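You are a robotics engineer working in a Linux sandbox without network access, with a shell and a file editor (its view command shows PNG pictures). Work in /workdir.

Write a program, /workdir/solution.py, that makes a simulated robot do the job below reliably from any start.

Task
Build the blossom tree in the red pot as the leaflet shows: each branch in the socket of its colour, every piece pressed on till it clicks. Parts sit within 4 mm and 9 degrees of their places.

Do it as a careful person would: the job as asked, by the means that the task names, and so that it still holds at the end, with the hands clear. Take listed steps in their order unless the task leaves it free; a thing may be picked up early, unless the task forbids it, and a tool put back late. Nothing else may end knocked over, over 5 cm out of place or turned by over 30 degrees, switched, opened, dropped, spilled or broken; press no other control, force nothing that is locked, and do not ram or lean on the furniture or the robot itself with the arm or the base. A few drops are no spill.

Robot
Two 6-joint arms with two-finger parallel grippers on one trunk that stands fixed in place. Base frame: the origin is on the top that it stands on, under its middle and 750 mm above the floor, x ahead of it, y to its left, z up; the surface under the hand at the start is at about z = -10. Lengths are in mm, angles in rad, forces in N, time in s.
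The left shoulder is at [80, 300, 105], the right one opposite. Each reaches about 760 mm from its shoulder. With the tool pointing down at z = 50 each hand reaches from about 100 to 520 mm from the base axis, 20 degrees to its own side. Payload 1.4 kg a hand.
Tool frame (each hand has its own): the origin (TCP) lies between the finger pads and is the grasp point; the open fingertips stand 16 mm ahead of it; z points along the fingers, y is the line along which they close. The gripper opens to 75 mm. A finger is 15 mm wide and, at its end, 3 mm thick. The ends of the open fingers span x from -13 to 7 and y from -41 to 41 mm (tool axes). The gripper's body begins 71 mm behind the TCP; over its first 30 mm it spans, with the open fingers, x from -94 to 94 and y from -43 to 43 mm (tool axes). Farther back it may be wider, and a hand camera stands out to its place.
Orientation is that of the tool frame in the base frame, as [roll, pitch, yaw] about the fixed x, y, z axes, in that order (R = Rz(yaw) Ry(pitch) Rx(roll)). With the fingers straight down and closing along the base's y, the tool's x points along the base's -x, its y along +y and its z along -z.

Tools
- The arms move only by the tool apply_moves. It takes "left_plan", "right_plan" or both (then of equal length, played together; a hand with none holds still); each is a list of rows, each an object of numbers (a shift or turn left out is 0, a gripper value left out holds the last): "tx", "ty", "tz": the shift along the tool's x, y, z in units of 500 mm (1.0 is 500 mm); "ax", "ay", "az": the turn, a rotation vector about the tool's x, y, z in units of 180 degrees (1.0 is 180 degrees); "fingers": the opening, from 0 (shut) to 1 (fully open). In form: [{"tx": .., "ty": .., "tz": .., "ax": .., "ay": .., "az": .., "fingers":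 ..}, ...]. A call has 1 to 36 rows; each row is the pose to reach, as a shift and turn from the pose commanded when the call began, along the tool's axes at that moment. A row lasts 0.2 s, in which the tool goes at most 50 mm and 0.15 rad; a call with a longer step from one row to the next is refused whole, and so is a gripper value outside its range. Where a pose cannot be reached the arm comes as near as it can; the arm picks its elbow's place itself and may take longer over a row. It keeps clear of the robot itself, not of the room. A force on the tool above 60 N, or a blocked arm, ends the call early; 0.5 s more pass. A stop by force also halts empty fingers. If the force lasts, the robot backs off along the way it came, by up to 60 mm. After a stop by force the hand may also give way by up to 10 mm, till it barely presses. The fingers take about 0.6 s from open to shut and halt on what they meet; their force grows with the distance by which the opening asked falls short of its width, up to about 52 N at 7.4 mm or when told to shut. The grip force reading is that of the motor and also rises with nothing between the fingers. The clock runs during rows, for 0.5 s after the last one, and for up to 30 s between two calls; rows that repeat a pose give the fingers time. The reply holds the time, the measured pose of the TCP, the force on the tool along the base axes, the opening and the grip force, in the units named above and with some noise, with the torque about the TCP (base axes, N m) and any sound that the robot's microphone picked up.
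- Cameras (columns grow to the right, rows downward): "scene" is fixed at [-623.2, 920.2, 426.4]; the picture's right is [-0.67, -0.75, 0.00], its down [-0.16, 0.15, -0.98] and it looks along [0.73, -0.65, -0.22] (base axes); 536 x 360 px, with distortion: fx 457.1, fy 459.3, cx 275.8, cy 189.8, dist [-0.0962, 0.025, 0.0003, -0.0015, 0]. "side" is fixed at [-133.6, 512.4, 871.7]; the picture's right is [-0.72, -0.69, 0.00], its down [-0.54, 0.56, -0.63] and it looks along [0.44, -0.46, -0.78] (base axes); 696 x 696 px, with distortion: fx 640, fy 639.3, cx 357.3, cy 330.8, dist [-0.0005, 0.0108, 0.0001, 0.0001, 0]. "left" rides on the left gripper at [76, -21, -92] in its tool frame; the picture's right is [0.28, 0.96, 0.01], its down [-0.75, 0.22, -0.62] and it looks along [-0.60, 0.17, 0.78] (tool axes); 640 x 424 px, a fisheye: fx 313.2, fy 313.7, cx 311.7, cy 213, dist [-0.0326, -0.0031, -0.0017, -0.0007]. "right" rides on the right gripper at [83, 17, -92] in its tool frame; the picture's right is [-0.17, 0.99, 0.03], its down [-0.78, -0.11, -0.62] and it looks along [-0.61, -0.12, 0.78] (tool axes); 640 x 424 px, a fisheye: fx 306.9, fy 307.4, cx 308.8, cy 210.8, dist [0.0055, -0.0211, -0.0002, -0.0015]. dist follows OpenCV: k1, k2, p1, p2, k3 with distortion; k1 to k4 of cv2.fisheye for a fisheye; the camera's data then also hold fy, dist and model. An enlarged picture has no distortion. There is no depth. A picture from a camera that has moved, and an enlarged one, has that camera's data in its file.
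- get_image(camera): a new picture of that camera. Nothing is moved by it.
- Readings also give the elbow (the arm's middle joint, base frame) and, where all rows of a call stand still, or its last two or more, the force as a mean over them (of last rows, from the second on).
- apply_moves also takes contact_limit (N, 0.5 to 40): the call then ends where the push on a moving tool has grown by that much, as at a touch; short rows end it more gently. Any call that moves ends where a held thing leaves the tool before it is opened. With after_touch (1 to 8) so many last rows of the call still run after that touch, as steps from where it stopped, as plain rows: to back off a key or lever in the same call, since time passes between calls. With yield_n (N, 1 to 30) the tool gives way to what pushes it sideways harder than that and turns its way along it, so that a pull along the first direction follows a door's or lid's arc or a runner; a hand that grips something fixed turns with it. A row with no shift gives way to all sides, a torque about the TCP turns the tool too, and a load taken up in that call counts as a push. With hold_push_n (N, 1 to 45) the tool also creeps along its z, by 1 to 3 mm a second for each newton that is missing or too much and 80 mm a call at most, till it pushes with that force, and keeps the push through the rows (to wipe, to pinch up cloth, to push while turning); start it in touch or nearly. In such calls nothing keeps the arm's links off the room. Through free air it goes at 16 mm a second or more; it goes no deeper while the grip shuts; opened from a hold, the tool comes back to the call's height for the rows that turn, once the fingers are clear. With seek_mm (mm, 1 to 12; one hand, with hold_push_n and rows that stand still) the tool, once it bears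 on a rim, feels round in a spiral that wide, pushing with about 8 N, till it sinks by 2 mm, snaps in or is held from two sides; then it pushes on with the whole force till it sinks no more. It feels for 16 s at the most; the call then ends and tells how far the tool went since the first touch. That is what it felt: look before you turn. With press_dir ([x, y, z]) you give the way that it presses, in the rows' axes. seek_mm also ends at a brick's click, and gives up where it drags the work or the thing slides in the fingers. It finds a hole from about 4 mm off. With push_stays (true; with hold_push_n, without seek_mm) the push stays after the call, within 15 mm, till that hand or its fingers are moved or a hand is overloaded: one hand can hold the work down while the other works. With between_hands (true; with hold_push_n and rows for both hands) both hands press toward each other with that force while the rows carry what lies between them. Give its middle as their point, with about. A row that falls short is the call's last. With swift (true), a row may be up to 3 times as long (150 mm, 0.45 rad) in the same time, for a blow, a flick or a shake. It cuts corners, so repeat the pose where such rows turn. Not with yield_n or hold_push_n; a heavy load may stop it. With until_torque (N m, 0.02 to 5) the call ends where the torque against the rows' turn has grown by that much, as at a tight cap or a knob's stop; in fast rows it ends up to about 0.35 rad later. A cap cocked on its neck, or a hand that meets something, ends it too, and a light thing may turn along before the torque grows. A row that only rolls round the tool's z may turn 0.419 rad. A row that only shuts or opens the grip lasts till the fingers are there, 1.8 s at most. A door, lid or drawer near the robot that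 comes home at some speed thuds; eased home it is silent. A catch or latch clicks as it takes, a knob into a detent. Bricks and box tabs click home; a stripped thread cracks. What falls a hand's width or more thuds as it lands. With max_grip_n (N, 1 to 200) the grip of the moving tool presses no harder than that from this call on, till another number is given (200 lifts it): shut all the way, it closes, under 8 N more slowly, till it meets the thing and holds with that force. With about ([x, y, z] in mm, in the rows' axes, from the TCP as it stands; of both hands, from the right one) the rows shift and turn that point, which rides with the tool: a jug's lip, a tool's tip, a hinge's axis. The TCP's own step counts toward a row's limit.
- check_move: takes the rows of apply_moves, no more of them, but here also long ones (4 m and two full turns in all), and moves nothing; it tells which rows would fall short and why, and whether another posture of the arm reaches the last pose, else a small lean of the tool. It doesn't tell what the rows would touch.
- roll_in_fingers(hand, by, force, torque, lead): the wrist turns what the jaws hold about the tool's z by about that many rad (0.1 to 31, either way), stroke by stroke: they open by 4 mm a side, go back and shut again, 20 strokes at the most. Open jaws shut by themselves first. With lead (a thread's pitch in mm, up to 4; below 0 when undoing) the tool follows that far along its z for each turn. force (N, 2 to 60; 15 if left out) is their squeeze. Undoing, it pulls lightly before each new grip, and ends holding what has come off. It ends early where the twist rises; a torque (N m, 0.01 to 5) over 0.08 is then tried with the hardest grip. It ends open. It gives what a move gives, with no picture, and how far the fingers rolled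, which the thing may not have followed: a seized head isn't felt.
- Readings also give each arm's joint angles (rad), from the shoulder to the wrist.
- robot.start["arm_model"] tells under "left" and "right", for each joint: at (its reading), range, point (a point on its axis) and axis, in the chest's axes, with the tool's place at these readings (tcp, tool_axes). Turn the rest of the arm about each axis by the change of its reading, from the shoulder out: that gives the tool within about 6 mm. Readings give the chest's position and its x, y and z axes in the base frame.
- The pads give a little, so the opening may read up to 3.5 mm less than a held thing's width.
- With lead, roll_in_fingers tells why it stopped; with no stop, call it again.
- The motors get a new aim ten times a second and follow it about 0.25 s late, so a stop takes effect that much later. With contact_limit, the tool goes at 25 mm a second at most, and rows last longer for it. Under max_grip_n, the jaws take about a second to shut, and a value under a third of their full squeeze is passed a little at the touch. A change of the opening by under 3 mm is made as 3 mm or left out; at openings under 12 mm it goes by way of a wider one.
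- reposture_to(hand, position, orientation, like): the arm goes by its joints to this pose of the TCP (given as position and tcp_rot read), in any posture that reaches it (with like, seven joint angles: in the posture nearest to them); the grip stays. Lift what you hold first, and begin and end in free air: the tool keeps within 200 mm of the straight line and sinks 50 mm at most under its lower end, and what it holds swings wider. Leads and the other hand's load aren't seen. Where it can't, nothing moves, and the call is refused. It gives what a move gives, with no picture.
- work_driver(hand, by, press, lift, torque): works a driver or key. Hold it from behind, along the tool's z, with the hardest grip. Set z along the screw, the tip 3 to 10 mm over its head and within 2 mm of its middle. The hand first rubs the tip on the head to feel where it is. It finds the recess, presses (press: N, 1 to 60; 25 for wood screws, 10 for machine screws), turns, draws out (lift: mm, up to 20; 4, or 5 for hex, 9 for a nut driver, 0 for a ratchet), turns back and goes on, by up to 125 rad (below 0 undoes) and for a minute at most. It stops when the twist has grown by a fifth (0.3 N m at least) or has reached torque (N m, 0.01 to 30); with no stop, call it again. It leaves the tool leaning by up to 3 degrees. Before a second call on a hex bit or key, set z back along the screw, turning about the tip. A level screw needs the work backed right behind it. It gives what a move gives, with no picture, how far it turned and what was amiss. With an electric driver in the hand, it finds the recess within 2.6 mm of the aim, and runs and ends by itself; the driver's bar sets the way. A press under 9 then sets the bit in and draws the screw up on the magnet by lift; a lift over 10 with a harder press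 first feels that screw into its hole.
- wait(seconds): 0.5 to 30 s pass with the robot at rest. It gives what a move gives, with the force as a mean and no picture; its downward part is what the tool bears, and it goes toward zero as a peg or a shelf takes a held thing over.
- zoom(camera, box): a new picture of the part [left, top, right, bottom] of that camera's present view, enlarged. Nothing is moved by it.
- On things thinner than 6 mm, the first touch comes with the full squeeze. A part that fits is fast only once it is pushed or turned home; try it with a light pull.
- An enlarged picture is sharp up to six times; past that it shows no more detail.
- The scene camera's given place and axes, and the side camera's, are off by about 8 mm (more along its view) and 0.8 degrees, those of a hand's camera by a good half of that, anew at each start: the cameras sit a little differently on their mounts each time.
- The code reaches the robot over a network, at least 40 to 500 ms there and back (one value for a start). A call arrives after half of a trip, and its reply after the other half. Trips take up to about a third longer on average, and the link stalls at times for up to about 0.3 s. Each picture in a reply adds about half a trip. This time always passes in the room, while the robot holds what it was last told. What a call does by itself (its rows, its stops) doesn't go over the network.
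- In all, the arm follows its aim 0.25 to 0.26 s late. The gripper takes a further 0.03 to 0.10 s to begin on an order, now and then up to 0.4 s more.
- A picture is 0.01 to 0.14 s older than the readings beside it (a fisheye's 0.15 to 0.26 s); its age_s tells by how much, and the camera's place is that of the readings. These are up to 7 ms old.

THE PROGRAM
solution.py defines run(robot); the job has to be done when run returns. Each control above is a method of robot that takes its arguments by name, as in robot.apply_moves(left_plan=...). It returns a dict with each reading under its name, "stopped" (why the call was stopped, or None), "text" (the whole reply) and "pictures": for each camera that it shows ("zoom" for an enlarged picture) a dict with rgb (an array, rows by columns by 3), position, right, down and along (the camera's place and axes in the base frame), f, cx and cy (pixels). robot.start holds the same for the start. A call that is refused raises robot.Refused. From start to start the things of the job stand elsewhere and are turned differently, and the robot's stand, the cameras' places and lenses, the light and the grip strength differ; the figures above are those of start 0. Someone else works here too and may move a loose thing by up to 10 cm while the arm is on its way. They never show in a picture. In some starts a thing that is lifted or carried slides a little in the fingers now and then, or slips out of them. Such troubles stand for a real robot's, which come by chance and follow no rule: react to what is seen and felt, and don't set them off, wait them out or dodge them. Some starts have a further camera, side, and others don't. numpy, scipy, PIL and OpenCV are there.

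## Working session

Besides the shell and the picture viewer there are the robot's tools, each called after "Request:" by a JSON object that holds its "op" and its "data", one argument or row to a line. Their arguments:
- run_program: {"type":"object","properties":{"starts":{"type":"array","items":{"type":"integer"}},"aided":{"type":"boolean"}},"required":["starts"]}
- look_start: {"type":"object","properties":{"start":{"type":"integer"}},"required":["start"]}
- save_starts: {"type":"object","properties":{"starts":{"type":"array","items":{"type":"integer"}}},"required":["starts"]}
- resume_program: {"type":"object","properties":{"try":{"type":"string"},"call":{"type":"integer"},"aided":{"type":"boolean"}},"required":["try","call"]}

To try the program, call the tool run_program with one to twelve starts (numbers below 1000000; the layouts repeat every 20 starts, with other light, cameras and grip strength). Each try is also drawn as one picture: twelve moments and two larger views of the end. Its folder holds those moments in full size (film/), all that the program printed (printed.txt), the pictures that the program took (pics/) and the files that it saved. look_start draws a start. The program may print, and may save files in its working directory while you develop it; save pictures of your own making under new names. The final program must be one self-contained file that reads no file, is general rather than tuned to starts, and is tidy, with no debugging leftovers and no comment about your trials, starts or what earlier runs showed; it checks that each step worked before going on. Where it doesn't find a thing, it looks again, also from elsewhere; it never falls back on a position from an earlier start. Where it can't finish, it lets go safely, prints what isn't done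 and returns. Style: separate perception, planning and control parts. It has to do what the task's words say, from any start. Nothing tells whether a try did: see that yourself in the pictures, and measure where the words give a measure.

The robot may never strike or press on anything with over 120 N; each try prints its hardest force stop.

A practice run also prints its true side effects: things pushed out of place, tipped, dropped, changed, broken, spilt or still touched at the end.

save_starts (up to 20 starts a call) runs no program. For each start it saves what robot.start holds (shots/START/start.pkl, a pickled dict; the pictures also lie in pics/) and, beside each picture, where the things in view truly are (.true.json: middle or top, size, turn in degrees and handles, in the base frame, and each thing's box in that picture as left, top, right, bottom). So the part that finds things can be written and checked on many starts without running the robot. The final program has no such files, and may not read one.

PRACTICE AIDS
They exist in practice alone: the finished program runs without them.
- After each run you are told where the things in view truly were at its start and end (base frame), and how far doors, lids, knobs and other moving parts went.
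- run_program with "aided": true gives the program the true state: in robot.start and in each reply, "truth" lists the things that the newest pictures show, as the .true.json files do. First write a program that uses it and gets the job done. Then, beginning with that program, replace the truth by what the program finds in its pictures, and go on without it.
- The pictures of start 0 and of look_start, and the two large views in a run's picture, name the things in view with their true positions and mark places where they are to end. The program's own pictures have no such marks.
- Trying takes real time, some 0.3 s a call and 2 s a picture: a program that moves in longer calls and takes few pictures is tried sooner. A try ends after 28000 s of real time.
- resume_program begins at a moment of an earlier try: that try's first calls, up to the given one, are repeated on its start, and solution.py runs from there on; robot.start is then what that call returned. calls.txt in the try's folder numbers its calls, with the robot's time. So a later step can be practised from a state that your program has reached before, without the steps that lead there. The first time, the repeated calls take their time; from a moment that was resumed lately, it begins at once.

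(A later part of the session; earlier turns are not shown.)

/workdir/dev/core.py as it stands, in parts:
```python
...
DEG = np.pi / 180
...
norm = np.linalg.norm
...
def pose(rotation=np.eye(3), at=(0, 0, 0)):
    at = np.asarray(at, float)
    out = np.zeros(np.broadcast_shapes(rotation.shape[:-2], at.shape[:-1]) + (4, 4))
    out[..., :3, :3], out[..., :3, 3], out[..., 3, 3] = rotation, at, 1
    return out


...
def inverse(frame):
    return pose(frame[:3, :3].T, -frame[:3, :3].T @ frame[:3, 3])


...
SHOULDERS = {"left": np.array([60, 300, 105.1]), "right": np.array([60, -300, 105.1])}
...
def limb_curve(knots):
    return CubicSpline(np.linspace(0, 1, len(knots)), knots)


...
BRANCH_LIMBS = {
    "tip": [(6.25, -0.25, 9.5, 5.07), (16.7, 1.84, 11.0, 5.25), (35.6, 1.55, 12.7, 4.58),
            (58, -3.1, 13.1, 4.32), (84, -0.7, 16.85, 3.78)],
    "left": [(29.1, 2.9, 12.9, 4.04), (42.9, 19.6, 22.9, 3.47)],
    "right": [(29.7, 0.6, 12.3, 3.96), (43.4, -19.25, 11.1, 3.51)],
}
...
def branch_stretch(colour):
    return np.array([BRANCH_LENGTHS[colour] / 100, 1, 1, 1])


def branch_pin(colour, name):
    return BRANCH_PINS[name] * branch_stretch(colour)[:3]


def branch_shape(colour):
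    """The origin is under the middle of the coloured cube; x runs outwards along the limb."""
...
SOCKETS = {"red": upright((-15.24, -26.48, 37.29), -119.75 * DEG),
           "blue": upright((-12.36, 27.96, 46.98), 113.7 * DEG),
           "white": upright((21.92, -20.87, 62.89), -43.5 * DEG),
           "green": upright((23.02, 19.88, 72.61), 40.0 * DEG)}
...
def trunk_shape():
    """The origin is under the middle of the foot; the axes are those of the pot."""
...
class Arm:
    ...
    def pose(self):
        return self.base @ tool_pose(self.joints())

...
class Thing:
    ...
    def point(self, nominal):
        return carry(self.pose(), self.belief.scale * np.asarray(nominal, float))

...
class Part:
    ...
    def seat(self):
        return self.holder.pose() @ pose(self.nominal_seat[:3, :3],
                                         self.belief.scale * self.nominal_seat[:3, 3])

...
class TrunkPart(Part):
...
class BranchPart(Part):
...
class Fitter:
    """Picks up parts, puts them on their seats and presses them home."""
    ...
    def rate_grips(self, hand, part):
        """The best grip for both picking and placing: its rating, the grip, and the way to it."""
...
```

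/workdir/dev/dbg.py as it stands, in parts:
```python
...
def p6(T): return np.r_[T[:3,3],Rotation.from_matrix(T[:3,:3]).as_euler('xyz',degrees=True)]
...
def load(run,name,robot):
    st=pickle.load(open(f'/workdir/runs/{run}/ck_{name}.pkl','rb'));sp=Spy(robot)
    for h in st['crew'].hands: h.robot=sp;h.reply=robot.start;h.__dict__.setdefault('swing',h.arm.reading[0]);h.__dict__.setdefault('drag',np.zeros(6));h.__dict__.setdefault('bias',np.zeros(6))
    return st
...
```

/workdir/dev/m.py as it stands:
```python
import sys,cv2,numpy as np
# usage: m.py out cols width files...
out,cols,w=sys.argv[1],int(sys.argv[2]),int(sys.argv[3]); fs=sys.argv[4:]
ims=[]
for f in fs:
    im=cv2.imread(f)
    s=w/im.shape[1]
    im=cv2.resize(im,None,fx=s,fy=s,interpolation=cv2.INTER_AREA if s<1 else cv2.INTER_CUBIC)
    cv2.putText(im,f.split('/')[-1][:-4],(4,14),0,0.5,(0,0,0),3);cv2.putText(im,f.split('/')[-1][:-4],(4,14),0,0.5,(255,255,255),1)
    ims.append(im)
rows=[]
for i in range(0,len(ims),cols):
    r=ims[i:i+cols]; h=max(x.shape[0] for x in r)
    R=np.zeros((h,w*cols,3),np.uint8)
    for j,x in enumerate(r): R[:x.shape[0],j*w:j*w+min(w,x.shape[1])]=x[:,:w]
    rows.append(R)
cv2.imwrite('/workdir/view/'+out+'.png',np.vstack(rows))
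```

Request:
{"op": "run_program", "data": {
  "starts": [20,25,26,27,30,31,32,33,35,36,37,39],
  "aided": true
}}

```text
start 20: the program ran to its end; ended at 143 s after 67 calls; force stops 0; side effects: none; picture: runs/025_start20/film.png
truly, at the start (base frame, mm): tree trunk middle [414.0, 143.0, 73.0], turned -88.0 degrees; red banded branch middle [276.0, 419.0, 30.0], turned -60.0 degrees; blue banded branch middle [373.0, 289.0, 30.0], turned 67.0 degrees; white banded branch middle [369.0, 429.0, 30.0], turned -136.0 degrees; green banded branch middle [280.0, 294.0, 30.0], turned 140.0 degrees; yellow blossom middle [305.0, -120.0, 11.0], turned -82.0 degrees; yellow blossom middle [405.0, -253.0, 11.0], turned -94.0 degrees; yellow blossom middle [298.0, -240.0, 11.0], turned -99.0 degrees; yellow blossom middle [371.0, -357.0, 11.0], turned -71.0 degrees; green leaf sprig middle [280.0, -304.0, 11.0], turned -97.0 degrees; yellow blossom middle [414.0, -118.0, 11.0], turned -102.0 degrees; yellow blossom middle [305.0, -185.0, 11.0], turned -88.0 degrees; green leaf sprig middle [330.0, -307.0, 11.0], turned -79.0 degrees; yellow blossom middle [342.0, -247.0, 11.0], turned -94.0 degrees; yellow blossom middle [426.0, -294.0, 11.0], turned -78.0 degrees; green leaf sprig middle [352.0, -183.0, 11.0], turned -91.0 degrees
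truly, at the end (base frame, mm): tree trunk middle [414.0, 143.0, 73.0], turned -88.0 degrees; red banded branch middle [276.0, 419.0, 30.0], turned -60.0 degrees; blue banded branch middle [373.0, 289.0, 30.0], turned 67.0 degrees; white banded branch middle [369.0, 429.0, 30.0], turned -136.0 degrees; green banded branch middle [280.0, 294.0, 30.0], turned 140.0 degrees; yellow blossom middle [305.0, -120.0, 11.0], turned -82.0 degrees; yellow blossom middle [405.0, -253.0, 11.0], turned -94.0 degrees; yellow blossom middle [298.0, -240.0, 11.0], turned -99.0 degrees; yellow blossom middle [371.0, -357.0, 11.0], turned -71.0 degrees; green leaf sprig middle [280.0, -304.0, 11.0], turned -97.0 degrees; yellow blossom middle [414.0, -118.0, 11.0], turned -102.0 degrees; yellow blossom middle [305.0, -185.0, 11.0], turned -88.0 degrees; green leaf sprig middle [330.0, -307.0, 11.0], turned -79.0 degrees; yellow blossom middle [342.0, -247.0, 11.0], turned -94.0 degrees; yellow blossom middle [426.0, -294.0, 11.0], turned -78.0 degrees; green leaf sprig middle [352.0, -183.0, 11.0], turned -91.0 degrees
14

start 25: the program ran to its end; ended at 154 s after 80 calls; force stops 0; side effects: none; picture: runs/025_start25/film.png
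truly, at the start (base frame, mm): tree trunk middle [344.0, 76.0, 78.0], turned -92.0 degrees; red banded branch middle [220.0, 358.0, 34.0], turned -64.0 degrees; blue banded branch middle [312.0, 224.0, 34.0], turned 63.0 degrees; white banded branch middle [316.0, 363.0, 34.0], turned -140.0 degrees; green banded branch middle [217.0, 234.0, 34.0], turned 136.0 degrees; yellow blossom middle [215.0, -177.0, 14.0], turned -107.0 degrees; yellow blossom middle [186.0, -374.0, 14.0], turned -85.0 degrees; yellow blossom middle [211.0, -311.0, 14.0], turned -88.0 degrees; yellow blossom middle [276.0, -419.0, 14.0], turned -76.0 degrees; green leaf sprig middle [295.0, -345.0, 14.0], turned -101.0 degrees; yellow blossom middle [270.0, -191.0, 14.0], turned -85.0 degrees; yellow blossom middle [243.0, -385.0, 14.0], turned -90.0 degrees; green leaf sprig middle [268.0, -300.0, 14.0], turned -98.0 degrees; yellow blossom middle [333.0, -194.0, 14.0], turned -90.0 degrees; yellow blossom middle [208.0, -417.0, 14.0], turned -81.0 degrees; green leaf sprig middle [208.0, -255.0, 14.0], turned -96.0 degrees
truly, at the end (base frame, mm): tree trunk middle [344.0, 76.0, 78.0], turned -92.0 degrees; red banded branch middle [220.0, 358.0, 34.0], turned -64.0 degrees; blue banded branch middle [312.0, 224.0, 34.0], turned 63.0 degrees; white banded branch middle [316.0, 363.0, 34.0], turned -140.0 degrees; green banded branch middle [217.0, 234.0, 34.0], turned 136.0 degrees; yellow blossom middle [215.0, -177.0, 14.0], turned -107.0 degrees; yellow blossom middle [186.0, -374.0, 14.0], turned -85.0 degrees; yellow blossom middle [211.0, -311.0, 14.0], turned -88.0 degrees; yellow blossom middle [276.0, -419.0, 14.0], turned -76.0 degrees; green leaf sprig middle [295.0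, -345.0, 14.0], turned -101.0 degrees; yellow blossom middle [270.0, -191.0, 14.0], turned -85.0 degrees; yellow blossom middle [243.0, -385.0, 14.0], turned -90.0 degrees; green leaf sprig middle [268.0, -300.0, 14.0], turned -98.0 degrees; yellow blossom middle [333.0, -194.0, 14.0], turned -90.0 degrees; yellow blossom middle [208.0, -417.0, 14.0], turned -81.0 degrees; green leaf sprig middle [208.0, -255.0, 14.0], turned -96.0 degrees
11

start 26: the program ran to its end; ended at 156 s after 79 calls; force stops 0; side effects: none; picture: runs/025_start26/film.png
truly, at the start (base frame, mm): tree trunk middle [402.0, 22.0, 86.0], turned -103.0 degrees; red banded branch middle [339.0, 324.0, 42.0], turned -75.0 degrees; blue banded branch middle [402.0, 173.0, 42.0], turned 52.0 degrees; white banded branch middle [434.0, 309.0, 41.0], turned -151.0 degrees; green banded branch middle [310.0, 202.0, 41.0], turned 125.0 degrees; yellow blossom middle [181.0, -340.0, 22.0], turned -114.0 degrees; yellow blossom middle [181.0, -390.0, 22.0], turned -84.0 degrees; yellow blossom middle [270.0, -281.0, 22.0], turned -90.0 degrees; yellow blossom middle [224.0, -437.0, 22.0], turned -110.0 degrees; green leaf sprig middle [282.0, -360.0, 22.0], turned -122.0 degrees; yellow blossom middle [210.0, -261.0, 22.0], turned -96.0 degrees; yellow blossom middle [152.0, -445.0, 22.0], turned -102.0 degrees; green leaf sprig middle [242.0, -328.0, 22.0], turned -99.0 degrees; yellow blossom middle [333.0, -233.0, 22.0], turned -123.0 degrees; yellow blossom middle [281.0, -416.0, 22.0], turned -118.0 degrees; green leaf sprig middle [262.0, -233.0, 22.0], turned -106.0 degrees
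truly, at the end (base frame, mm): tree trunk middle [402.0, 22.0, 86.0], turned -103.0 degrees; red banded branch middle [339.0, 324.0, 42.0], turned -75.0 degrees; blue banded branch middle [402.0, 173.0, 42.0], turned 52.0 degrees; white banded branch middle [434.0, 309.0, 41.0], turned -151.0 degrees; green banded branch middle [310.0, 202.0, 41.0], turned 125.0 degrees; yellow blossom middle [181.0, -340.0, 22.0], turned -114.0 degrees; yellow blossom middle [181.0, -390.0, 22.0], turned -84.0 degrees; yellow blossom middle [270.0, -281.0, 22.0], turned -90.0 degrees; yellow blossom middle [224.0, -437.0, 22.0], turned -110.0 degrees; green leaf sprig middle [282.0, -360.0, 22.0], turned -122.0 degrees; yellow blossom middle [210.0, -261.0, 22.0], turned -96.0 degrees; yellow blossom middle [152.0, -445.0, 22.0], turned -102.0 degrees; green leaf sprig middle [242.0, -328.0, 22.0], turned -99.0 degrees; yellow blossom middle [333.0, -233.0, 22.0], turned -123.0 degrees; yellow blossom middle [281.0, -416.0, 22.0], turned -118.0 degrees; green leaf sprig middle [262.0, -233.0, 22.0], turned -106.0 degrees
10

start 27: the program ran to its end; ended at 147 s after 79 calls; force stops 0; side effects: none; picture: runs/025_start27/film.png
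truly, at the start (base frame, mm): tree trunk middle [417.0, 42.0, 88.0], turned -101.0 degrees; red banded branch middle [338.0, 340.0, 42.0], turned -73.0 degrees; blue banded branch middle [409.0, 192.0, 42.0], turned 54.0 degrees; white banded branch middle [436.0, 329.0, 42.0], turned -149.0 degrees; green banded branch middle [315.0, 218.0, 42.0], turned 127.0 degrees; yellow blossom middle [235.0, -190.0, 22.0], turned -100.0 degrees; yellow blossom middle [213.0, -370.0, 22.0], turned -113.0 degrees; yellow blossom middle [271.0, -266.0, 22.0], turned -108.0 degrees; yellow blossom middle [347.0, -266.0, 22.0], turned -88.0 degrees; green leaf sprig middle [285.0, -215.0, 22.0], turned -93.0 degrees; yellow blossom middle [219.0, -265.0, 22.0], turned -96.0 degrees; yellow blossom middle [345.0, -326.0, 22.0], turned -93.0 degrees; green leaf sprig middle [258.0, -443.0, 22.0], turned -104.0 degrees; yellow blossom middle [341.0, -215.0, 22.0], turned -116.0 degrees; yellow blossom middle [198.0, -315.0, 22.0], turned -92.0 degrees; green leaf sprig middle [308.0, -375.0, 22.0], turned -98.0 degrees
truly, at the end (base frame, mm): tree trunk middle [417.0, 42.0, 88.0], turned -101.0 degrees; red banded branch middle [338.0, 340.0, 42.0], turned -73.0 degrees; blue banded branch middle [409.0, 192.0, 42.0], turned 54.0 degrees; white banded branch middle [436.0, 329.0, 42.0], turned -149.0 degrees; green banded branch middle [315.0, 218.0, 42.0], turned 127.0 degrees; yellow blossom middle [235.0, -190.0, 22.0], turned -100.0 degrees; yellow blossom middle [213.0, -370.0, 22.0], turned -113.0 degrees; yellow blossom middle [271.0, -266.0, 22.0], turned -108.0 degrees; yellow blossom middle [347.0, -266.0, 22.0], turned -88.0 degrees; green leaf sprig middle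 [285.0, -215.0, 22.0], turned -93.0 degrees; yellow blossom middle [219.0, -265.0, 22.0], turned -96.0 degrees; yellow blossom middle [345.0, -326.0, 22.0], turned -93.0 degrees; green leaf sprig middle [258.0, -443.0, 22.0], turned -104.0 degrees; yellow blossom middle [341.0, -215.0, 22.0], turned -116.0 degrees; yellow blossom middle [198.0, -315.0, 22.0], turned -92.0 degrees; green leaf sprig middle [308.0, -375.0, 22.0], turned -98.0 degrees
10

start 30: the program ran to its end; ended at 150 s after 67 calls; force stops 0; side effects: none; picture: runs/025_start30/film.png
truly, at the start (base frame, mm): tree trunk middle [413.0, 132.0, 84.0], turned -91.0 degrees; red banded branch middle [288.0, 414.0, 39.0], turned -63.0 degrees; blue banded branch middle [381.0, 279.0, 39.0], turned 64.0 degrees; white banded branch middle [384.0, 419.0, 39.0], turned -139.0 degrees; green banded branch middle [285.0, 289.0, 39.0], turned 137.0 degrees; yellow blossom middle [280.0, -143.0, 19.0], turned -82.0 degrees; yellow blossom middle [256.0, -305.0, 19.0], turned -96.0 degrees; yellow blossom middle [344.0, -195.0, 19.0], turned -90.0 degrees; yellow blossom middle [335.0, -378.0, 19.0], turned -92.0 degrees; green leaf sprig middle [388.0, -243.0, 19.0], turned -77.0 degrees; yellow blossom middle [283.0, -190.0, 19.0], turned -92.0 degrees; yellow blossom middle [253.0, -367.0, 19.0], turned -76.0 degrees; green leaf sprig middle [318.0, -251.0, 19.0], turned -79.0 degrees; yellow blossom middle [401.0, -135.0, 19.0], turned -82.0 degrees; yellow blossom middle [272.0, -258.0, 19.0], turned -92.0 degrees; green leaf sprig middle [395.0, -302.0, 19.0], turned -94.0 degrees
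truly, at the end (base frame, mm): tree trunk middle [413.0, 132.0, 84.0], turned -91.0 degrees; red banded branch middle [288.0, 414.0, 39.0], turned -63.0 degrees; blue banded branch middle [381.0, 279.0, 39.0], turned 64.0 degrees; white banded branch middle [384.0, 419.0, 39.0], turned -139.0 degrees; green banded branch middle [285.0, 289.0, 39.0], turned 137.0 degrees; yellow blossom middle [280.0, -143.0, 19.0], turned -82.0 degrees; yellow blossom middle [256.0, -305.0, 19.0], turned -96.0 degrees; yellow blossom middle [344.0, -195.0, 19.0], turned -90.0 degrees; yellow blossom middle [335.0, -378.0, 19.0], turned -92.0 degrees; green leaf sprig middle [388.0, -243.0, 19.0], turned -77.0 degrees; yellow blossom middle [283.0, -190.0, 19.0], turned -92.0 degrees; yellow blossom middle [253.0, -367.0, 19.0], turned -76.0 degrees; green leaf sprig middle [318.0, -251.0, 19.0], turned -79.0 degrees; yellow blossom middle [401.0, -135.0, 19.0], turned -82.0 degrees; yellow blossom middle [272.0, -258.0, 19.0], turned -92.0 degrees; green leaf sprig middle [395.0, -302.0, 19.0], turned -94.0 degrees
14

start 31: the program ran to its end; ended at 133 s after 73 calls; force stops 0; side effects: none; picture: runs/025_start31/film.png
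truly, at the start (base frame, mm): tree trunk middle [364.0, 218.0, 81.0], turned -76.0 degrees; red banded branch middle [167.0, 456.0, 37.0], turned -47.0 degrees; blue banded branch middle [292.0, 351.0, 37.0], turned 80.0 degrees; white banded branch middle [258.0, 486.0, 37.0], turned -123.0 degrees; green banded branch middle [198.0, 335.0, 37.0], turned 153.0 degrees; yellow blossom middle [312.0, -63.0, 17.0], turned -80.0 degrees; yellow blossom middle [403.0, -170.0, 17.0], turned -82.0 degrees; yellow blossom middle [372.0, -111.0, 17.0], turned -70.0 degrees; yellow blossom middle [408.0, -291.0, 17.0], turned -79.0 degrees; green leaf sprig middle [333.0, -188.0, 17.0], turned -76.0 degrees; yellow blossom middle [337.0, -237.0, 17.0], turned -82.0 degrees; yellow blossom middle [348.0, -307.0, 17.0], turned -95.0 degrees; green leaf sprig middle [330.0, -136.0, 17.0], turned -89.0 degrees; yellow blossom middle [451.0, -149.0, 17.0], turned -68.0 degrees; yellow blossom middle [427.0, -51.0, 17.0], turned -56.0 degrees; green leaf sprig middle [443.0, -210.0, 17.0], turned -74.0 degrees
truly, at the end (base frame, mm): tree trunk middle [364.0, 218.0, 81.0], turned -76.0 degrees; red banded branch middle [167.0, 456.0, 37.0], turned -47.0 degrees; blue banded branch middle [292.0, 351.0, 37.0], turned 80.0 degrees; white banded branch middle [258.0, 486.0, 37.0], turned -123.0 degrees; green banded branch middle [198.0, 335.0, 37.0], turned 153.0 degrees; yellow blossom middle [312.0, -63.0, 17.0], turned -80.0 degrees; yellow blossom middle [403.0, -170.0, 17.0], turned -82.0 degrees; yellow blossom middle [372.0, -111.0, 17.0], turned -70.0 degrees; yellow blossom middle [408.0, -291.0, 17.0], turned -79.0 degrees; green leaf sprig middle [333.0, -188.0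, 17.0], turned -76.0 degrees; yellow blossom middle [337.0, -237.0, 17.0], turned -82.0 degrees; yellow blossom middle [348.0, -307.0, 17.0], turned -95.0 degrees; green leaf sprig middle [330.0, -136.0, 17.0], turned -89.0 degrees; yellow blossom middle [451.0, -149.0, 17.0], turned -68.0 degrees; yellow blossom middle [427.0, -51.0, 17.0], turned -56.0 degrees; green leaf sprig middle [443.0, -210.0, 17.0], turned -74.0 degrees
14

start 32: the program ran to its end; ended at 140 s after 67 calls; force stops 0; side effects: none; picture: runs/025_start32/film.png
truly, at the start (base frame, mm): tree trunk middle [385.0, 192.0, 74.0], turned -81.0 degrees; red banded branch middle [211.0, 447.0, 31.0], turned -53.0 degrees; blue banded branch middle [324.0, 332.0, 31.0], turned 74.0 degrees; white banded branch middle [302.0, 469.0, 31.0], turned -129.0 degrees; green banded branch middle [231.0, 324.0, 30.0], turned 147.0 degrees; yellow blossom middle [433.0, -140.0, 11.0], turned -94.0 degrees; yellow blossom middle [389.0, -192.0, 11.0], turned -84.0 degrees; yellow blossom middle [321.0, -203.0, 11.0], turned -76.0 degrees; yellow blossom middle [419.0, -75.0, 11.0], turned -93.0 degrees; green leaf sprig middle [382.0, -236.0, 11.0], turned -86.0 degrees; yellow blossom middle [310.0, -155.0, 11.0], turned -81.0 degrees; yellow blossom middle [325.0, -317.0, 11.0], turned -84.0 degrees; green leaf sprig middle [319.0, -266.0, 11.0], turned -68.0 degrees; yellow blossom middle [375.0, -143.0, 11.0], turned -82.0 degrees; yellow blossom middle [433.0, -260.0, 11.0], turned -88.0 degrees; green leaf sprig middle [401.0, -301.0, 11.0], turned -76.0 degrees
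truly, at the end (base frame, mm): tree trunk middle [385.0, 192.0, 74.0], turned -81.0 degrees; red banded branch middle [211.0, 447.0, 31.0], turned -53.0 degrees; blue banded branch middle [324.0, 332.0, 31.0], turned 74.0 degrees; white banded branch middle [302.0, 469.0, 31.0], turned -129.0 degrees; green banded branch middle [231.0, 324.0, 30.0], turned 147.0 degrees; yellow blossom middle [433.0, -140.0, 11.0], turned -94.0 degrees; yellow blossom middle [389.0, -192.0, 11.0], turned -84.0 degrees; yellow blossom middle [321.0, -203.0, 11.0], turned -76.0 degrees; yellow blossom middle [419.0, -75.0, 11.0], turned -93.0 degrees; green leaf sprig middle [382.0, -236.0, 11.0], turned -86.0 degrees; yellow blossom middle [310.0, -155.0, 11.0], turned -81.0 degrees; yellow blossom middle [325.0, -317.0, 11.0], turned -84.0 degrees; green leaf sprig middle [319.0, -266.0, 11.0], turned -68.0 degrees; yellow blossom middle [375.0, -143.0, 11.0], turned -82.0 degrees; yellow blossom middle [433.0, -260.0, 11.0], turned -88.0 degrees; green leaf sprig middle [401.0, -301.0, 11.0], turned -76.0 degrees
14

start 33: the program ran to its end; ended at 138 s after 67 calls; force stops 0; side effects: none; picture: runs/025_start33/film.png
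truly, at the start (base frame, mm): tree trunk middle [383.0, 175.0, 73.0], turned -85.0 degrees; red banded branch middle [234.0, 447.0, 32.0], turned -57.0 degrees; blue banded branch middle [332.0, 322.0, 32.0], turned 70.0 degrees; white banded branch middle [321.0, 461.0, 32.0], turned -133.0 degrees; green banded branch middle [244.0, 322.0, 32.0], turned 143.0 degrees; yellow blossom middle [286.0, -121.0, 14.0], turned -89.0 degrees; yellow blossom middle [294.0, -218.0, 14.0], turned -82.0 degrees; yellow blossom middle [397.0, -163.0, 14.0], turned -89.0 degrees; yellow blossom middle [360.0, -311.0, 14.0], turned -98.0 degrees; green leaf sprig middle [350.0, -267.0, 14.0], turned -82.0 degrees; yellow blossom middle [283.0, -167.0, 14.0], turned -85.0 degrees; yellow blossom middle [337.0, -179.0, 14.0], turned -80.0 degrees; green leaf sprig middle [398.0, -275.0, 14.0], turned -85.0 degrees; yellow blossom middle [347.0, -221.0, 14.0], turned -83.0 degrees; yellow blossom middle [328.0, -101.0, 14.0], turned -73.0 degrees; green leaf sprig middle [397.0, -224.0, 14.0], turned -73.0 degrees
truly, at the end (base frame, mm): tree trunk middle [383.0, 175.0, 73.0], turned -85.0 degrees; red banded branch middle [234.0, 447.0, 32.0], turned -57.0 degrees; blue banded branch middle [332.0, 322.0, 32.0], turned 70.0 degrees; white banded branch middle [321.0, 461.0, 32.0], turned -133.0 degrees; green banded branch middle [244.0, 322.0, 32.0], turned 143.0 degrees; yellow blossom middle [286.0, -121.0, 14.0], turned -89.0 degrees; yellow blossom middle [294.0, -218.0, 14.0], turned -82.0 degrees; yellow blossom middle [397.0, -163.0, 14.0], turned -89.0 degrees; yellow blossom middle [360.0, -311.0, 14.0], turned -98.0 degrees; green leaf sprig middle [350.0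, -267.0, 14.0], turned -82.0 degrees; yellow blossom middle [283.0, -167.0, 14.0], turned -85.0 degrees; yellow blossom middle [337.0, -179.0, 14.0], turned -80.0 degrees; green leaf sprig middle [398.0, -275.0, 14.0], turned -85.0 degrees; yellow blossom middle [347.0, -221.0, 14.0], turned -83.0 degrees; yellow blossom middle [328.0, -101.0, 14.0], turned -73.0 degrees; green leaf sprig middle [397.0, -224.0, 14.0], turned -73.0 degrees
14

start 35: the program ran to its end; ended at 140 s after 67 calls; force stops 0; side effects: none; picture: runs/025_start35/film.png
truly, at the start (base frame, mm): tree trunk middle [379.0, 181.0, 81.0], turned -82.0 degrees; red banded branch middle [211.0, 441.0, 39.0], turned -54.0 degrees; blue banded branch middle [320.0, 323.0, 39.0], turned 73.0 degrees; white banded branch middle [300.0, 461.0, 39.0], turned -130.0 degrees; green banded branch middle [229.0, 317.0, 38.0], turned 146.0 degrees; yellow blossom middle [419.0, -145.0, 20.0], turned -84.0 degrees; yellow blossom middle [410.0, -100.0, 20.0], turned -90.0 degrees; yellow blossom middle [420.0, -195.0, 20.0], turned -79.0 degrees; yellow blossom middle [367.0, -152.0, 20.0], turned -78.0 degrees; green leaf sprig middle [316.0, -318.0, 20.0], turned -97.0 degrees; yellow blossom middle [299.0, -156.0, 20.0], turned -84.0 degrees; yellow blossom middle [348.0, -205.0, 20.0], turned -66.0 degrees; green leaf sprig middle [374.0, -306.0, 20.0], turned -66.0 degrees; yellow blossom middle [301.0, -230.0, 20.0], turned -86.0 degrees; yellow blossom middle [431.0, -258.0, 20.0], turned -86.0 degrees; green leaf sprig middle [324.0, -272.0, 20.0], turned -78.0 degrees
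truly, at the end (base frame, mm): tree trunk middle [379.0, 181.0, 81.0], turned -82.0 degrees; red banded branch middle [211.0, 441.0, 39.0], turned -54.0 degrees; blue banded branch middle [320.0, 323.0, 39.0], turned 73.0 degrees; white banded branch middle [300.0, 461.0, 39.0], turned -130.0 degrees; green banded branch middle [229.0, 317.0, 38.0], turned 146.0 degrees; yellow blossom middle [419.0, -145.0, 20.0], turned -84.0 degrees; yellow blossom middle [410.0, -100.0, 20.0], turned -90.0 degrees; yellow blossom middle [420.0, -195.0, 20.0], turned -79.0 degrees; yellow blossom middle [367.0, -152.0, 20.0], turned -78.0 degrees; green leaf sprig middle [316.0, -318.0, 20.0], turned -97.0 degrees; yellow blossom middle [299.0, -156.0, 20.0], turned -84.0 degrees; yellow blossom middle [348.0, -205.0, 20.0], turned -66.0 degrees; green leaf sprig middle [374.0, -306.0, 20.0], turned -66.0 degrees; yellow blossom middle [301.0, -230.0, 20.0], turned -86.0 degrees; yellow blossom middle [431.0, -258.0, 20.0], turned -86.0 degrees; green leaf sprig middle [324.0, -272.0, 20.0], turned -78.0 degrees
14

start 36: the program ran to its end; ended at 134 s after 67 calls; force stops 0; side effects: none; picture: runs/025_start36/film.png
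truly, at the start (base frame, mm): tree trunk middle [383.0, 197.0, 80.0], turned -80.0 degrees; red banded branch middle [208.0, 452.0, 38.0], turned -52.0 degrees; blue banded branch middle [319.0, 337.0, 38.0], turned 75.0 degrees; white banded branch middle [295.0, 475.0, 38.0], turned -128.0 degrees; green banded branch middle [230.0, 329.0, 38.0], turned 148.0 degrees; yellow blossom middle [326.0, -189.0, 20.0], turned -69.0 degrees; yellow blossom middle [340.0, -264.0, 20.0], turned -85.0 degrees; yellow blossom middle [429.0, -142.0, 20.0], turned -67.0 degrees; yellow blossom middle [408.0, -293.0, 20.0], turned -98.0 degrees; green leaf sprig middle [432.0, -194.0, 20.0], turned -84.0 degrees; yellow blossom middle [306.0, -100.0, 20.0], turned -80.0 degrees; yellow blossom middle [379.0, -186.0, 20.0], turned -73.0 degrees; green leaf sprig middle [332.0, -310.0, 20.0], turned -85.0 degrees; yellow blossom middle [399.0, -79.0, 20.0], turned -69.0 degrees; yellow blossom middle [448.0, -242.0, 20.0], turned -89.0 degrees; green leaf sprig middle [364.0, -129.0, 20.0], turned -76.0 degrees
truly, at the end (base frame, mm): tree trunk middle [383.0, 197.0, 80.0], turned -80.0 degrees; red banded branch middle [208.0, 452.0, 38.0], turned -52.0 degrees; blue banded branch middle [319.0, 337.0, 38.0], turned 75.0 degrees; white banded branch middle [295.0, 475.0, 38.0], turned -128.0 degrees; green banded branch middle [230.0, 329.0, 38.0], turned 148.0 degrees; yellow blossom middle [326.0, -189.0, 20.0], turned -69.0 degrees; yellow blossom middle [340.0, -264.0, 20.0], turned -85.0 degrees; yellow blossom middle [429.0, -142.0, 20.0], turned -67.0 degrees; yellow blossom middle [408.0, -293.0, 20.0], turned -98.0 degrees; green leaf sprig middle [432.0,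 -194.0, 20.0], turned -84.0 degrees; yellow blossom middle [306.0, -100.0, 20.0], turned -80.0 degrees; yellow blossom middle [379.0, -186.0, 20.0], turned -73.0 degrees; green leaf sprig middle [332.0, -310.0, 20.0], turned -85.0 degrees; yellow blossom middle [399.0, -79.0, 20.0], turned -69.0 degrees; yellow blossom middle [448.0, -242.0, 20.0], turned -89.0 degrees; green leaf sprig middle [364.0, -129.0, 20.0], turned -76.0 degrees
14

start 37: the program ran to its end; ended at 136 s after 68 calls; force stops 0; side effects: none; picture: runs/025_start37/film.png
truly, at the start (base frame, mm): tree trunk middle [368.0, 191.0, 76.0], turned -82.0 degrees; red banded branch middle [200.0, 450.0, 34.0], turned -54.0 degrees; blue banded branch middle [309.0, 332.0, 34.0], turned 73.0 degrees; white banded branch middle [289.0, 470.0, 34.0], turned -130.0 degrees; green banded branch middle [218.0, 326.0, 34.0], turned 147.0 degrees; yellow blossom middle [417.0, -184.0, 15.0], turned -66.0 degrees; yellow blossom middle [351.0, -201.0, 15.0], turned -82.0 degrees; yellow blossom middle [348.0, -156.0, 15.0], turned -95.0 degrees; yellow blossom middle [393.0, -124.0, 15.0], turned -94.0 degrees; green leaf sprig middle [283.0, -88.0, 15.0], turned -76.0 degrees; yellow blossom middle [291.0, -219.0, 15.0], turned -92.0 degrees; yellow blossom middle [301.0, -316.0, 15.0], turned -85.0 degrees; green leaf sprig middle [370.0, -252.0, 15.0], turned -89.0 degrees; yellow blossom middle [384.0, -76.0, 15.0], turned -80.0 degrees; yellow blossom middle [416.0, -258.0, 15.0], turned -86.0 degrees; green leaf sprig middle [299.0, -156.0, 15.0], turned -92.0 degrees
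truly, at the end (base frame, mm): tree trunk middle [368.0, 191.0, 76.0], turned -82.0 degrees; red banded branch middle [200.0, 450.0, 34.0], turned -54.0 degrees; blue banded branch middle [309.0, 332.0, 34.0], turned 73.0 degrees; white banded branch middle [289.0, 470.0, 34.0], turned -130.0 degrees; green banded branch middle [218.0, 326.0, 34.0], turned 147.0 degrees; yellow blossom middle [417.0, -184.0, 15.0], turned -66.0 degrees; yellow blossom middle [351.0, -201.0, 15.0], turned -82.0 degrees; yellow blossom middle [348.0, -156.0, 15.0], turned -95.0 degrees; yellow blossom middle [393.0, -124.0, 15.0], turned -94.0 degrees; green leaf sprig middle [283.0, -88.0, 15.0], turned -76.0 degrees; yellow blossom middle [291.0, -219.0, 15.0], turned -92.0 degrees; yellow blossom middle [301.0, -316.0, 15.0], turned -85.0 degrees; green leaf sprig middle [370.0, -252.0, 15.0], turned -89.0 degrees; yellow blossom middle [384.0, -76.0, 15.0], turned -80.0 degrees; yellow blossom middle [416.0, -258.0, 15.0], turned -86.0 degrees; green leaf sprig middle [299.0, -156.0, 15.0], turned -92.0 degrees
14

start 39: the program ran to its end; ended at 158 s after 79 calls; force stops 0; side effects: none; picture: runs/025_start39/film.png
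truly, at the start (base frame, mm): tree trunk middle [418.0, 78.0, 72.0], turned -101.0 degrees; red banded branch middle [349.0, 380.0, 32.0], turned -73.0 degrees; blue banded branch middle [409.0, 233.0, 32.0], turned 54.0 degrees; white banded branch middle [436.0, 369.0, 31.0], turned -149.0 degrees; green banded branch middle [324.0, 257.0, 31.0], turned 127.0 degrees; yellow blossom middle [248.0, -174.0, 14.0], turned -102.0 degrees; yellow blossom middle [199.0, -331.0, 14.0], turned -114.0 degrees; yellow blossom middle [336.0, -292.0, 14.0], turned -101.0 degrees; yellow blossom middle [240.0, -396.0, 14.0], turned -108.0 degrees; green leaf sprig middle [272.0, -295.0, 14.0], turned -104.0 degrees; yellow blossom middle [290.0, -193.0, 14.0], turned -111.0 degrees; yellow blossom middle [188.0, -374.0, 14.0], turned -110.0 degrees; green leaf sprig middle [288.0, -245.0, 14.0], turned -109.0 degrees; yellow blossom middle [337.0, -202.0, 14.0], turned -114.0 degrees; yellow blossom middle [331.0, -245.0, 14.0], turned -101.0 degrees; green leaf sprig middle [237.0, -224.0, 14.0], turned -115.0 degrees
truly, at the end (base frame, mm): tree trunk middle [418.0, 78.0, 72.0], turned -101.0 degrees; red banded branch middle [349.0, 380.0, 32.0], turned -73.0 degrees; blue banded branch middle [409.0, 233.0, 32.0], turned 54.0 degrees; white banded branch middle [436.0, 369.0, 31.0], turned -149.0 degrees; green banded branch middle [324.0, 257.0, 31.0], turned 127.0 degrees; yellow blossom middle [248.0, -174.0, 14.0], turned -102.0 degrees; yellow blossom middle [199.0, -331.0, 14.0], turned -114.0 degrees; yellow blossom middle [336.0, -292.0, 14.0], turned -101.0 degrees; yellow blossom middle [240.0, -396.0, 14.0], turned -108.0 degrees; green leaf sprig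 middle [272.0, -295.0, 14.0], turned -104.0 degrees; yellow blossom middle [290.0, -193.0, 14.0], turned -111.0 degrees; yellow blossom middle [188.0, -374.0, 14.0], turned -110.0 degrees; green leaf sprig middle [288.0, -245.0, 14.0], turned -109.0 degrees; yellow blossom middle [337.0, -202.0, 14.0], turned -114.0 degrees; yellow blossom middle [331.0, -245.0, 14.0], turned -101.0 degrees; green leaf sprig middle [237.0, -224.0, 14.0], turned -115.0 degrees
11
```

```bash
cd /workdir/dev; cat >> dbg.py <<'EOF'
def world(n):
    old=n in (21,22,23,24,28,29,34,38)
    st=load(f'{"019" if old else "025"}_start{n}','wood',NoRobot);B=st['crew'].belief
    if old: B.fixtures.pop();st['fl']=[]
    st['trunk'].shape=trunk_shape()
    for c in st['br']: st['br'][c].shape=branch_shape(c)
    return st
def seat_it(p): s=p.seat();p.thing.holder=p.holder;p.thing.local=inverse(p.holder.pose())@s
EOF
cat > g4.py <<'EOF'
from dbg import *
import sys
for n in range(20,40):
    st=world(n);crew=st['crew'];B=crew.belief;L,R=crew.hands;pot,trunk,br=st['pot'],st['trunk'],st['br']
    F=Fitter(crew);parts=[TrunkPart('trunk',trunk,pot,np.eye(4))]+[BranchPart(c,br[c],trunk) for c in SOCKETS];o=''
    for p in parts:
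        r,g,w=F.rate_grips(L,p);o+=f' {p.name[:5]} {r:.2f}';seat_it(p)
    P=p6(pot.pose());d=lambda x,s:int(norm((x-SHOULDERS[s])[:2]))
    print(n,f'{B.scale:.2f}',P[[0,1,5]].round().astype(int),o,'| L blue tip',d(br['blue'].point(branch_pin('blue','tip')),'left'),'R blue/green tip',[d(br[c].point(branch_pin(c,'tip')),'right') for c in ('blue','green')])
EOF
python3 g4.py
```

```text
20 1.01 [269 133  11]  trunk 0.55 red b 0.07 blue  0.11 white 0.06 green 0.09 | L blue tip 149 R blue/green tip [553, 592]
21 1.01 [274  63  -5]  trunk 0.38 red b 0.05 blue  0.11 white 0.06 green 0.08 | L blue tip 207 R blue/green tip [514, 529]
22 0.94 [254 148  24]  trunk 0.71 red b 0.07 blue  0.00 white 0.06 green 0.05 | L blue tip 127 R blue/green tip [539, 595]
23 0.96 [288 124  -2]  trunk 0.52 red b 0.07 blue  0.13 white 0.05 green 0.08 | L blue tip 194 R blue/green tip [567, 583]
24 0.96 [248  63  -4]  trunk 0.65 red b 0.06 blue  0.12 white 0.06 green 0.07 | L blue tip 191 R blue/green tip [498, 508]
25 1.04 [199  72  -1]  trunk 0.50 red b 0.05 blue  0.09 white 0.07 green 0.07 | L blue tip 139 R blue/green tip [501, 502]
26 1.04 [269  40 -19]  trunk 0.20 red b 0.08 blue  0.10 white 0.05 green 0.09 | L blue tip 236 R blue/green tip [511, 498]
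27 1.06 [283  36 -12]  trunk 0.19 red b 0.00 blue  0.10 white 0.04 green 0.10 | L blue tip 236 R blue/green tip [506, 513]
28 0.95 [247 150   1]  trunk 0.67 red b 0.07 blue  0.13 white 0.05 green 0.05 | L blue tip 142 R blue/green tip [575, 586]
29 0.98 [261 105   2]  trunk 0.62 red b 0.05 blue  0.13 white 0.05 green 0.08 | L blue tip 170 R blue/green tip [537, 556]
30 1.04 [298 106   9]  trunk 0.33 red b 0.03 blue  0.12 white 0.03 green 0.06 | L blue tip 187 R blue/green tip [543, 587]
31 1.03 [229 170  16]  trunk 0.46 red b 0.02 blue  0.00 white 0.05 green 0.06 | L blue tip 91 R blue/green tip [576, 614]
32 1.01 [236 145  10]  trunk 0.56 red b 0.07 blue  0.11 white 0.06 green 0.08 | L blue tip 116 R blue/green tip [561, 588]
33 0.95 [271 104   7]  trunk 0.65 red b 0.04 blue  0.14 white 0.05 green 0.05 | L blue tip 176 R blue/green tip [529, 560]
34 1.01 [253  92  -3]  trunk 0.52 red b 0.06 blue  0.13 white 0.05 green 0.08 | L blue tip 172 R blue/green tip [533, 542]
35 0.98 [235 175   9]  trunk 0.56 red b 0.05 blue  0.12 white 0.05 green 0.08 | L blue tip 110 R blue/green tip [589, 611]
36 0.97 [257 176   9]  trunk 0.57 red b 0.05 blue  0.13 white 0.05 green 0.07 | L blue tip 133 R blue/green tip [594, 620]
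37 0.99 [230 173  15]  trunk 0.59 red b 0.02 blue  0.00 white 0.04 green 0.05 | L blue tip 96 R blue/green tip [577, 611]
38 0.96 [250 147  -3]  trunk 0.61 red b 0.09 blue  0.14 white 0.05 green 0.03 | L blue tip 151 R blue/green tip [579, 583]
39 0.95 [275  34  -1]  trunk 0.58 red b 0.03 blue  0.15 white 0.06 green 0.06 | L blue tip 229 R blue/green tip [475, 500]
```

```bash
cd /workdir/dev; cat > q.py <<'EOF'
from dbg import *
for name in BRANCH_LIMBS:
    c=limb_curve(np.vstack([BRANCH_LIMBS[name]*branch_stretch('blue'),[*(branch_pin('blue',name)-4.5*Z),3.18]]))
    print(name)
    for s in np.linspace(.2,.9,8):
        d=c(s,1);print(' ',round(s,2),c(s),round(np.arctan2(d[1],d[0])/DEG),round(np.arctan2(d[2],norm(d[:2]))/DEG))
EOF
python3 q.py; rm -f ../view/a.png; python3 m.py a 3 520 ../runs/022_start0/ov_0011.jpg ../runs/022_start0/ov_0022.jpg ../runs/022_start0/ov_0023.jpg
```

```text
tip
  0.2 [15.98  1.84 11.    5.25] 8 8
  0.3 [24.45  2.42 12.    4.91] 0 6
  0.4 [34.07  1.55 12.7   4.58] -11 2
  0.5 [44.26 -1.03 12.92  4.43] -15 1
  0.6 [55.51 -3.1  13.1   4.32] -4 2
  0.7 [68.09 -2.63 13.99  4.09] 7 7
  0.8 [80.39 -0.7  16.85  3.78] 10 20
  0.9 [90.29  0.8  23.09  3.45] 5 46
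left
  0.2 [34.04 10.76 16.02  3.78] 52 22
  0.3 [36.68 14.1  18.02  3.66] 52 28
  0.4 [39.02 17.04 20.32  3.56] 52 35
  0.5 [41.06 19.6  22.9   3.47] 51 42
  0.6 [42.79 21.76 25.78  3.39] 51 50
  0.7 [44.22 23.54 28.94  3.32] 51 59
  0.8 [45.35 24.92 32.4   3.26] 50 67
  0.9 [46.18 25.9  36.16  3.22] 50 75
right
  0.2 [34.51 -8.72  9.62  3.77] -57 -7
  0.3 [ 37.13 -12.69   9.38   3.68] -56 2
  0.4 [ 39.47 -16.2    9.88   3.59] -56 12
  0.5 [ 41.53 -19.25  11.1    3.51] -56 25
  0.6 [ 43.32 -21.84  13.06   3.43] -55 39
  0.7 [ 44.82 -23.97  15.74   3.36] -54 53
  0.8 [ 46.05 -25.64  19.16   3.3 ] -53 65
  0.9 [ 46.99 -26.85  23.32   3.24] -51 74
```

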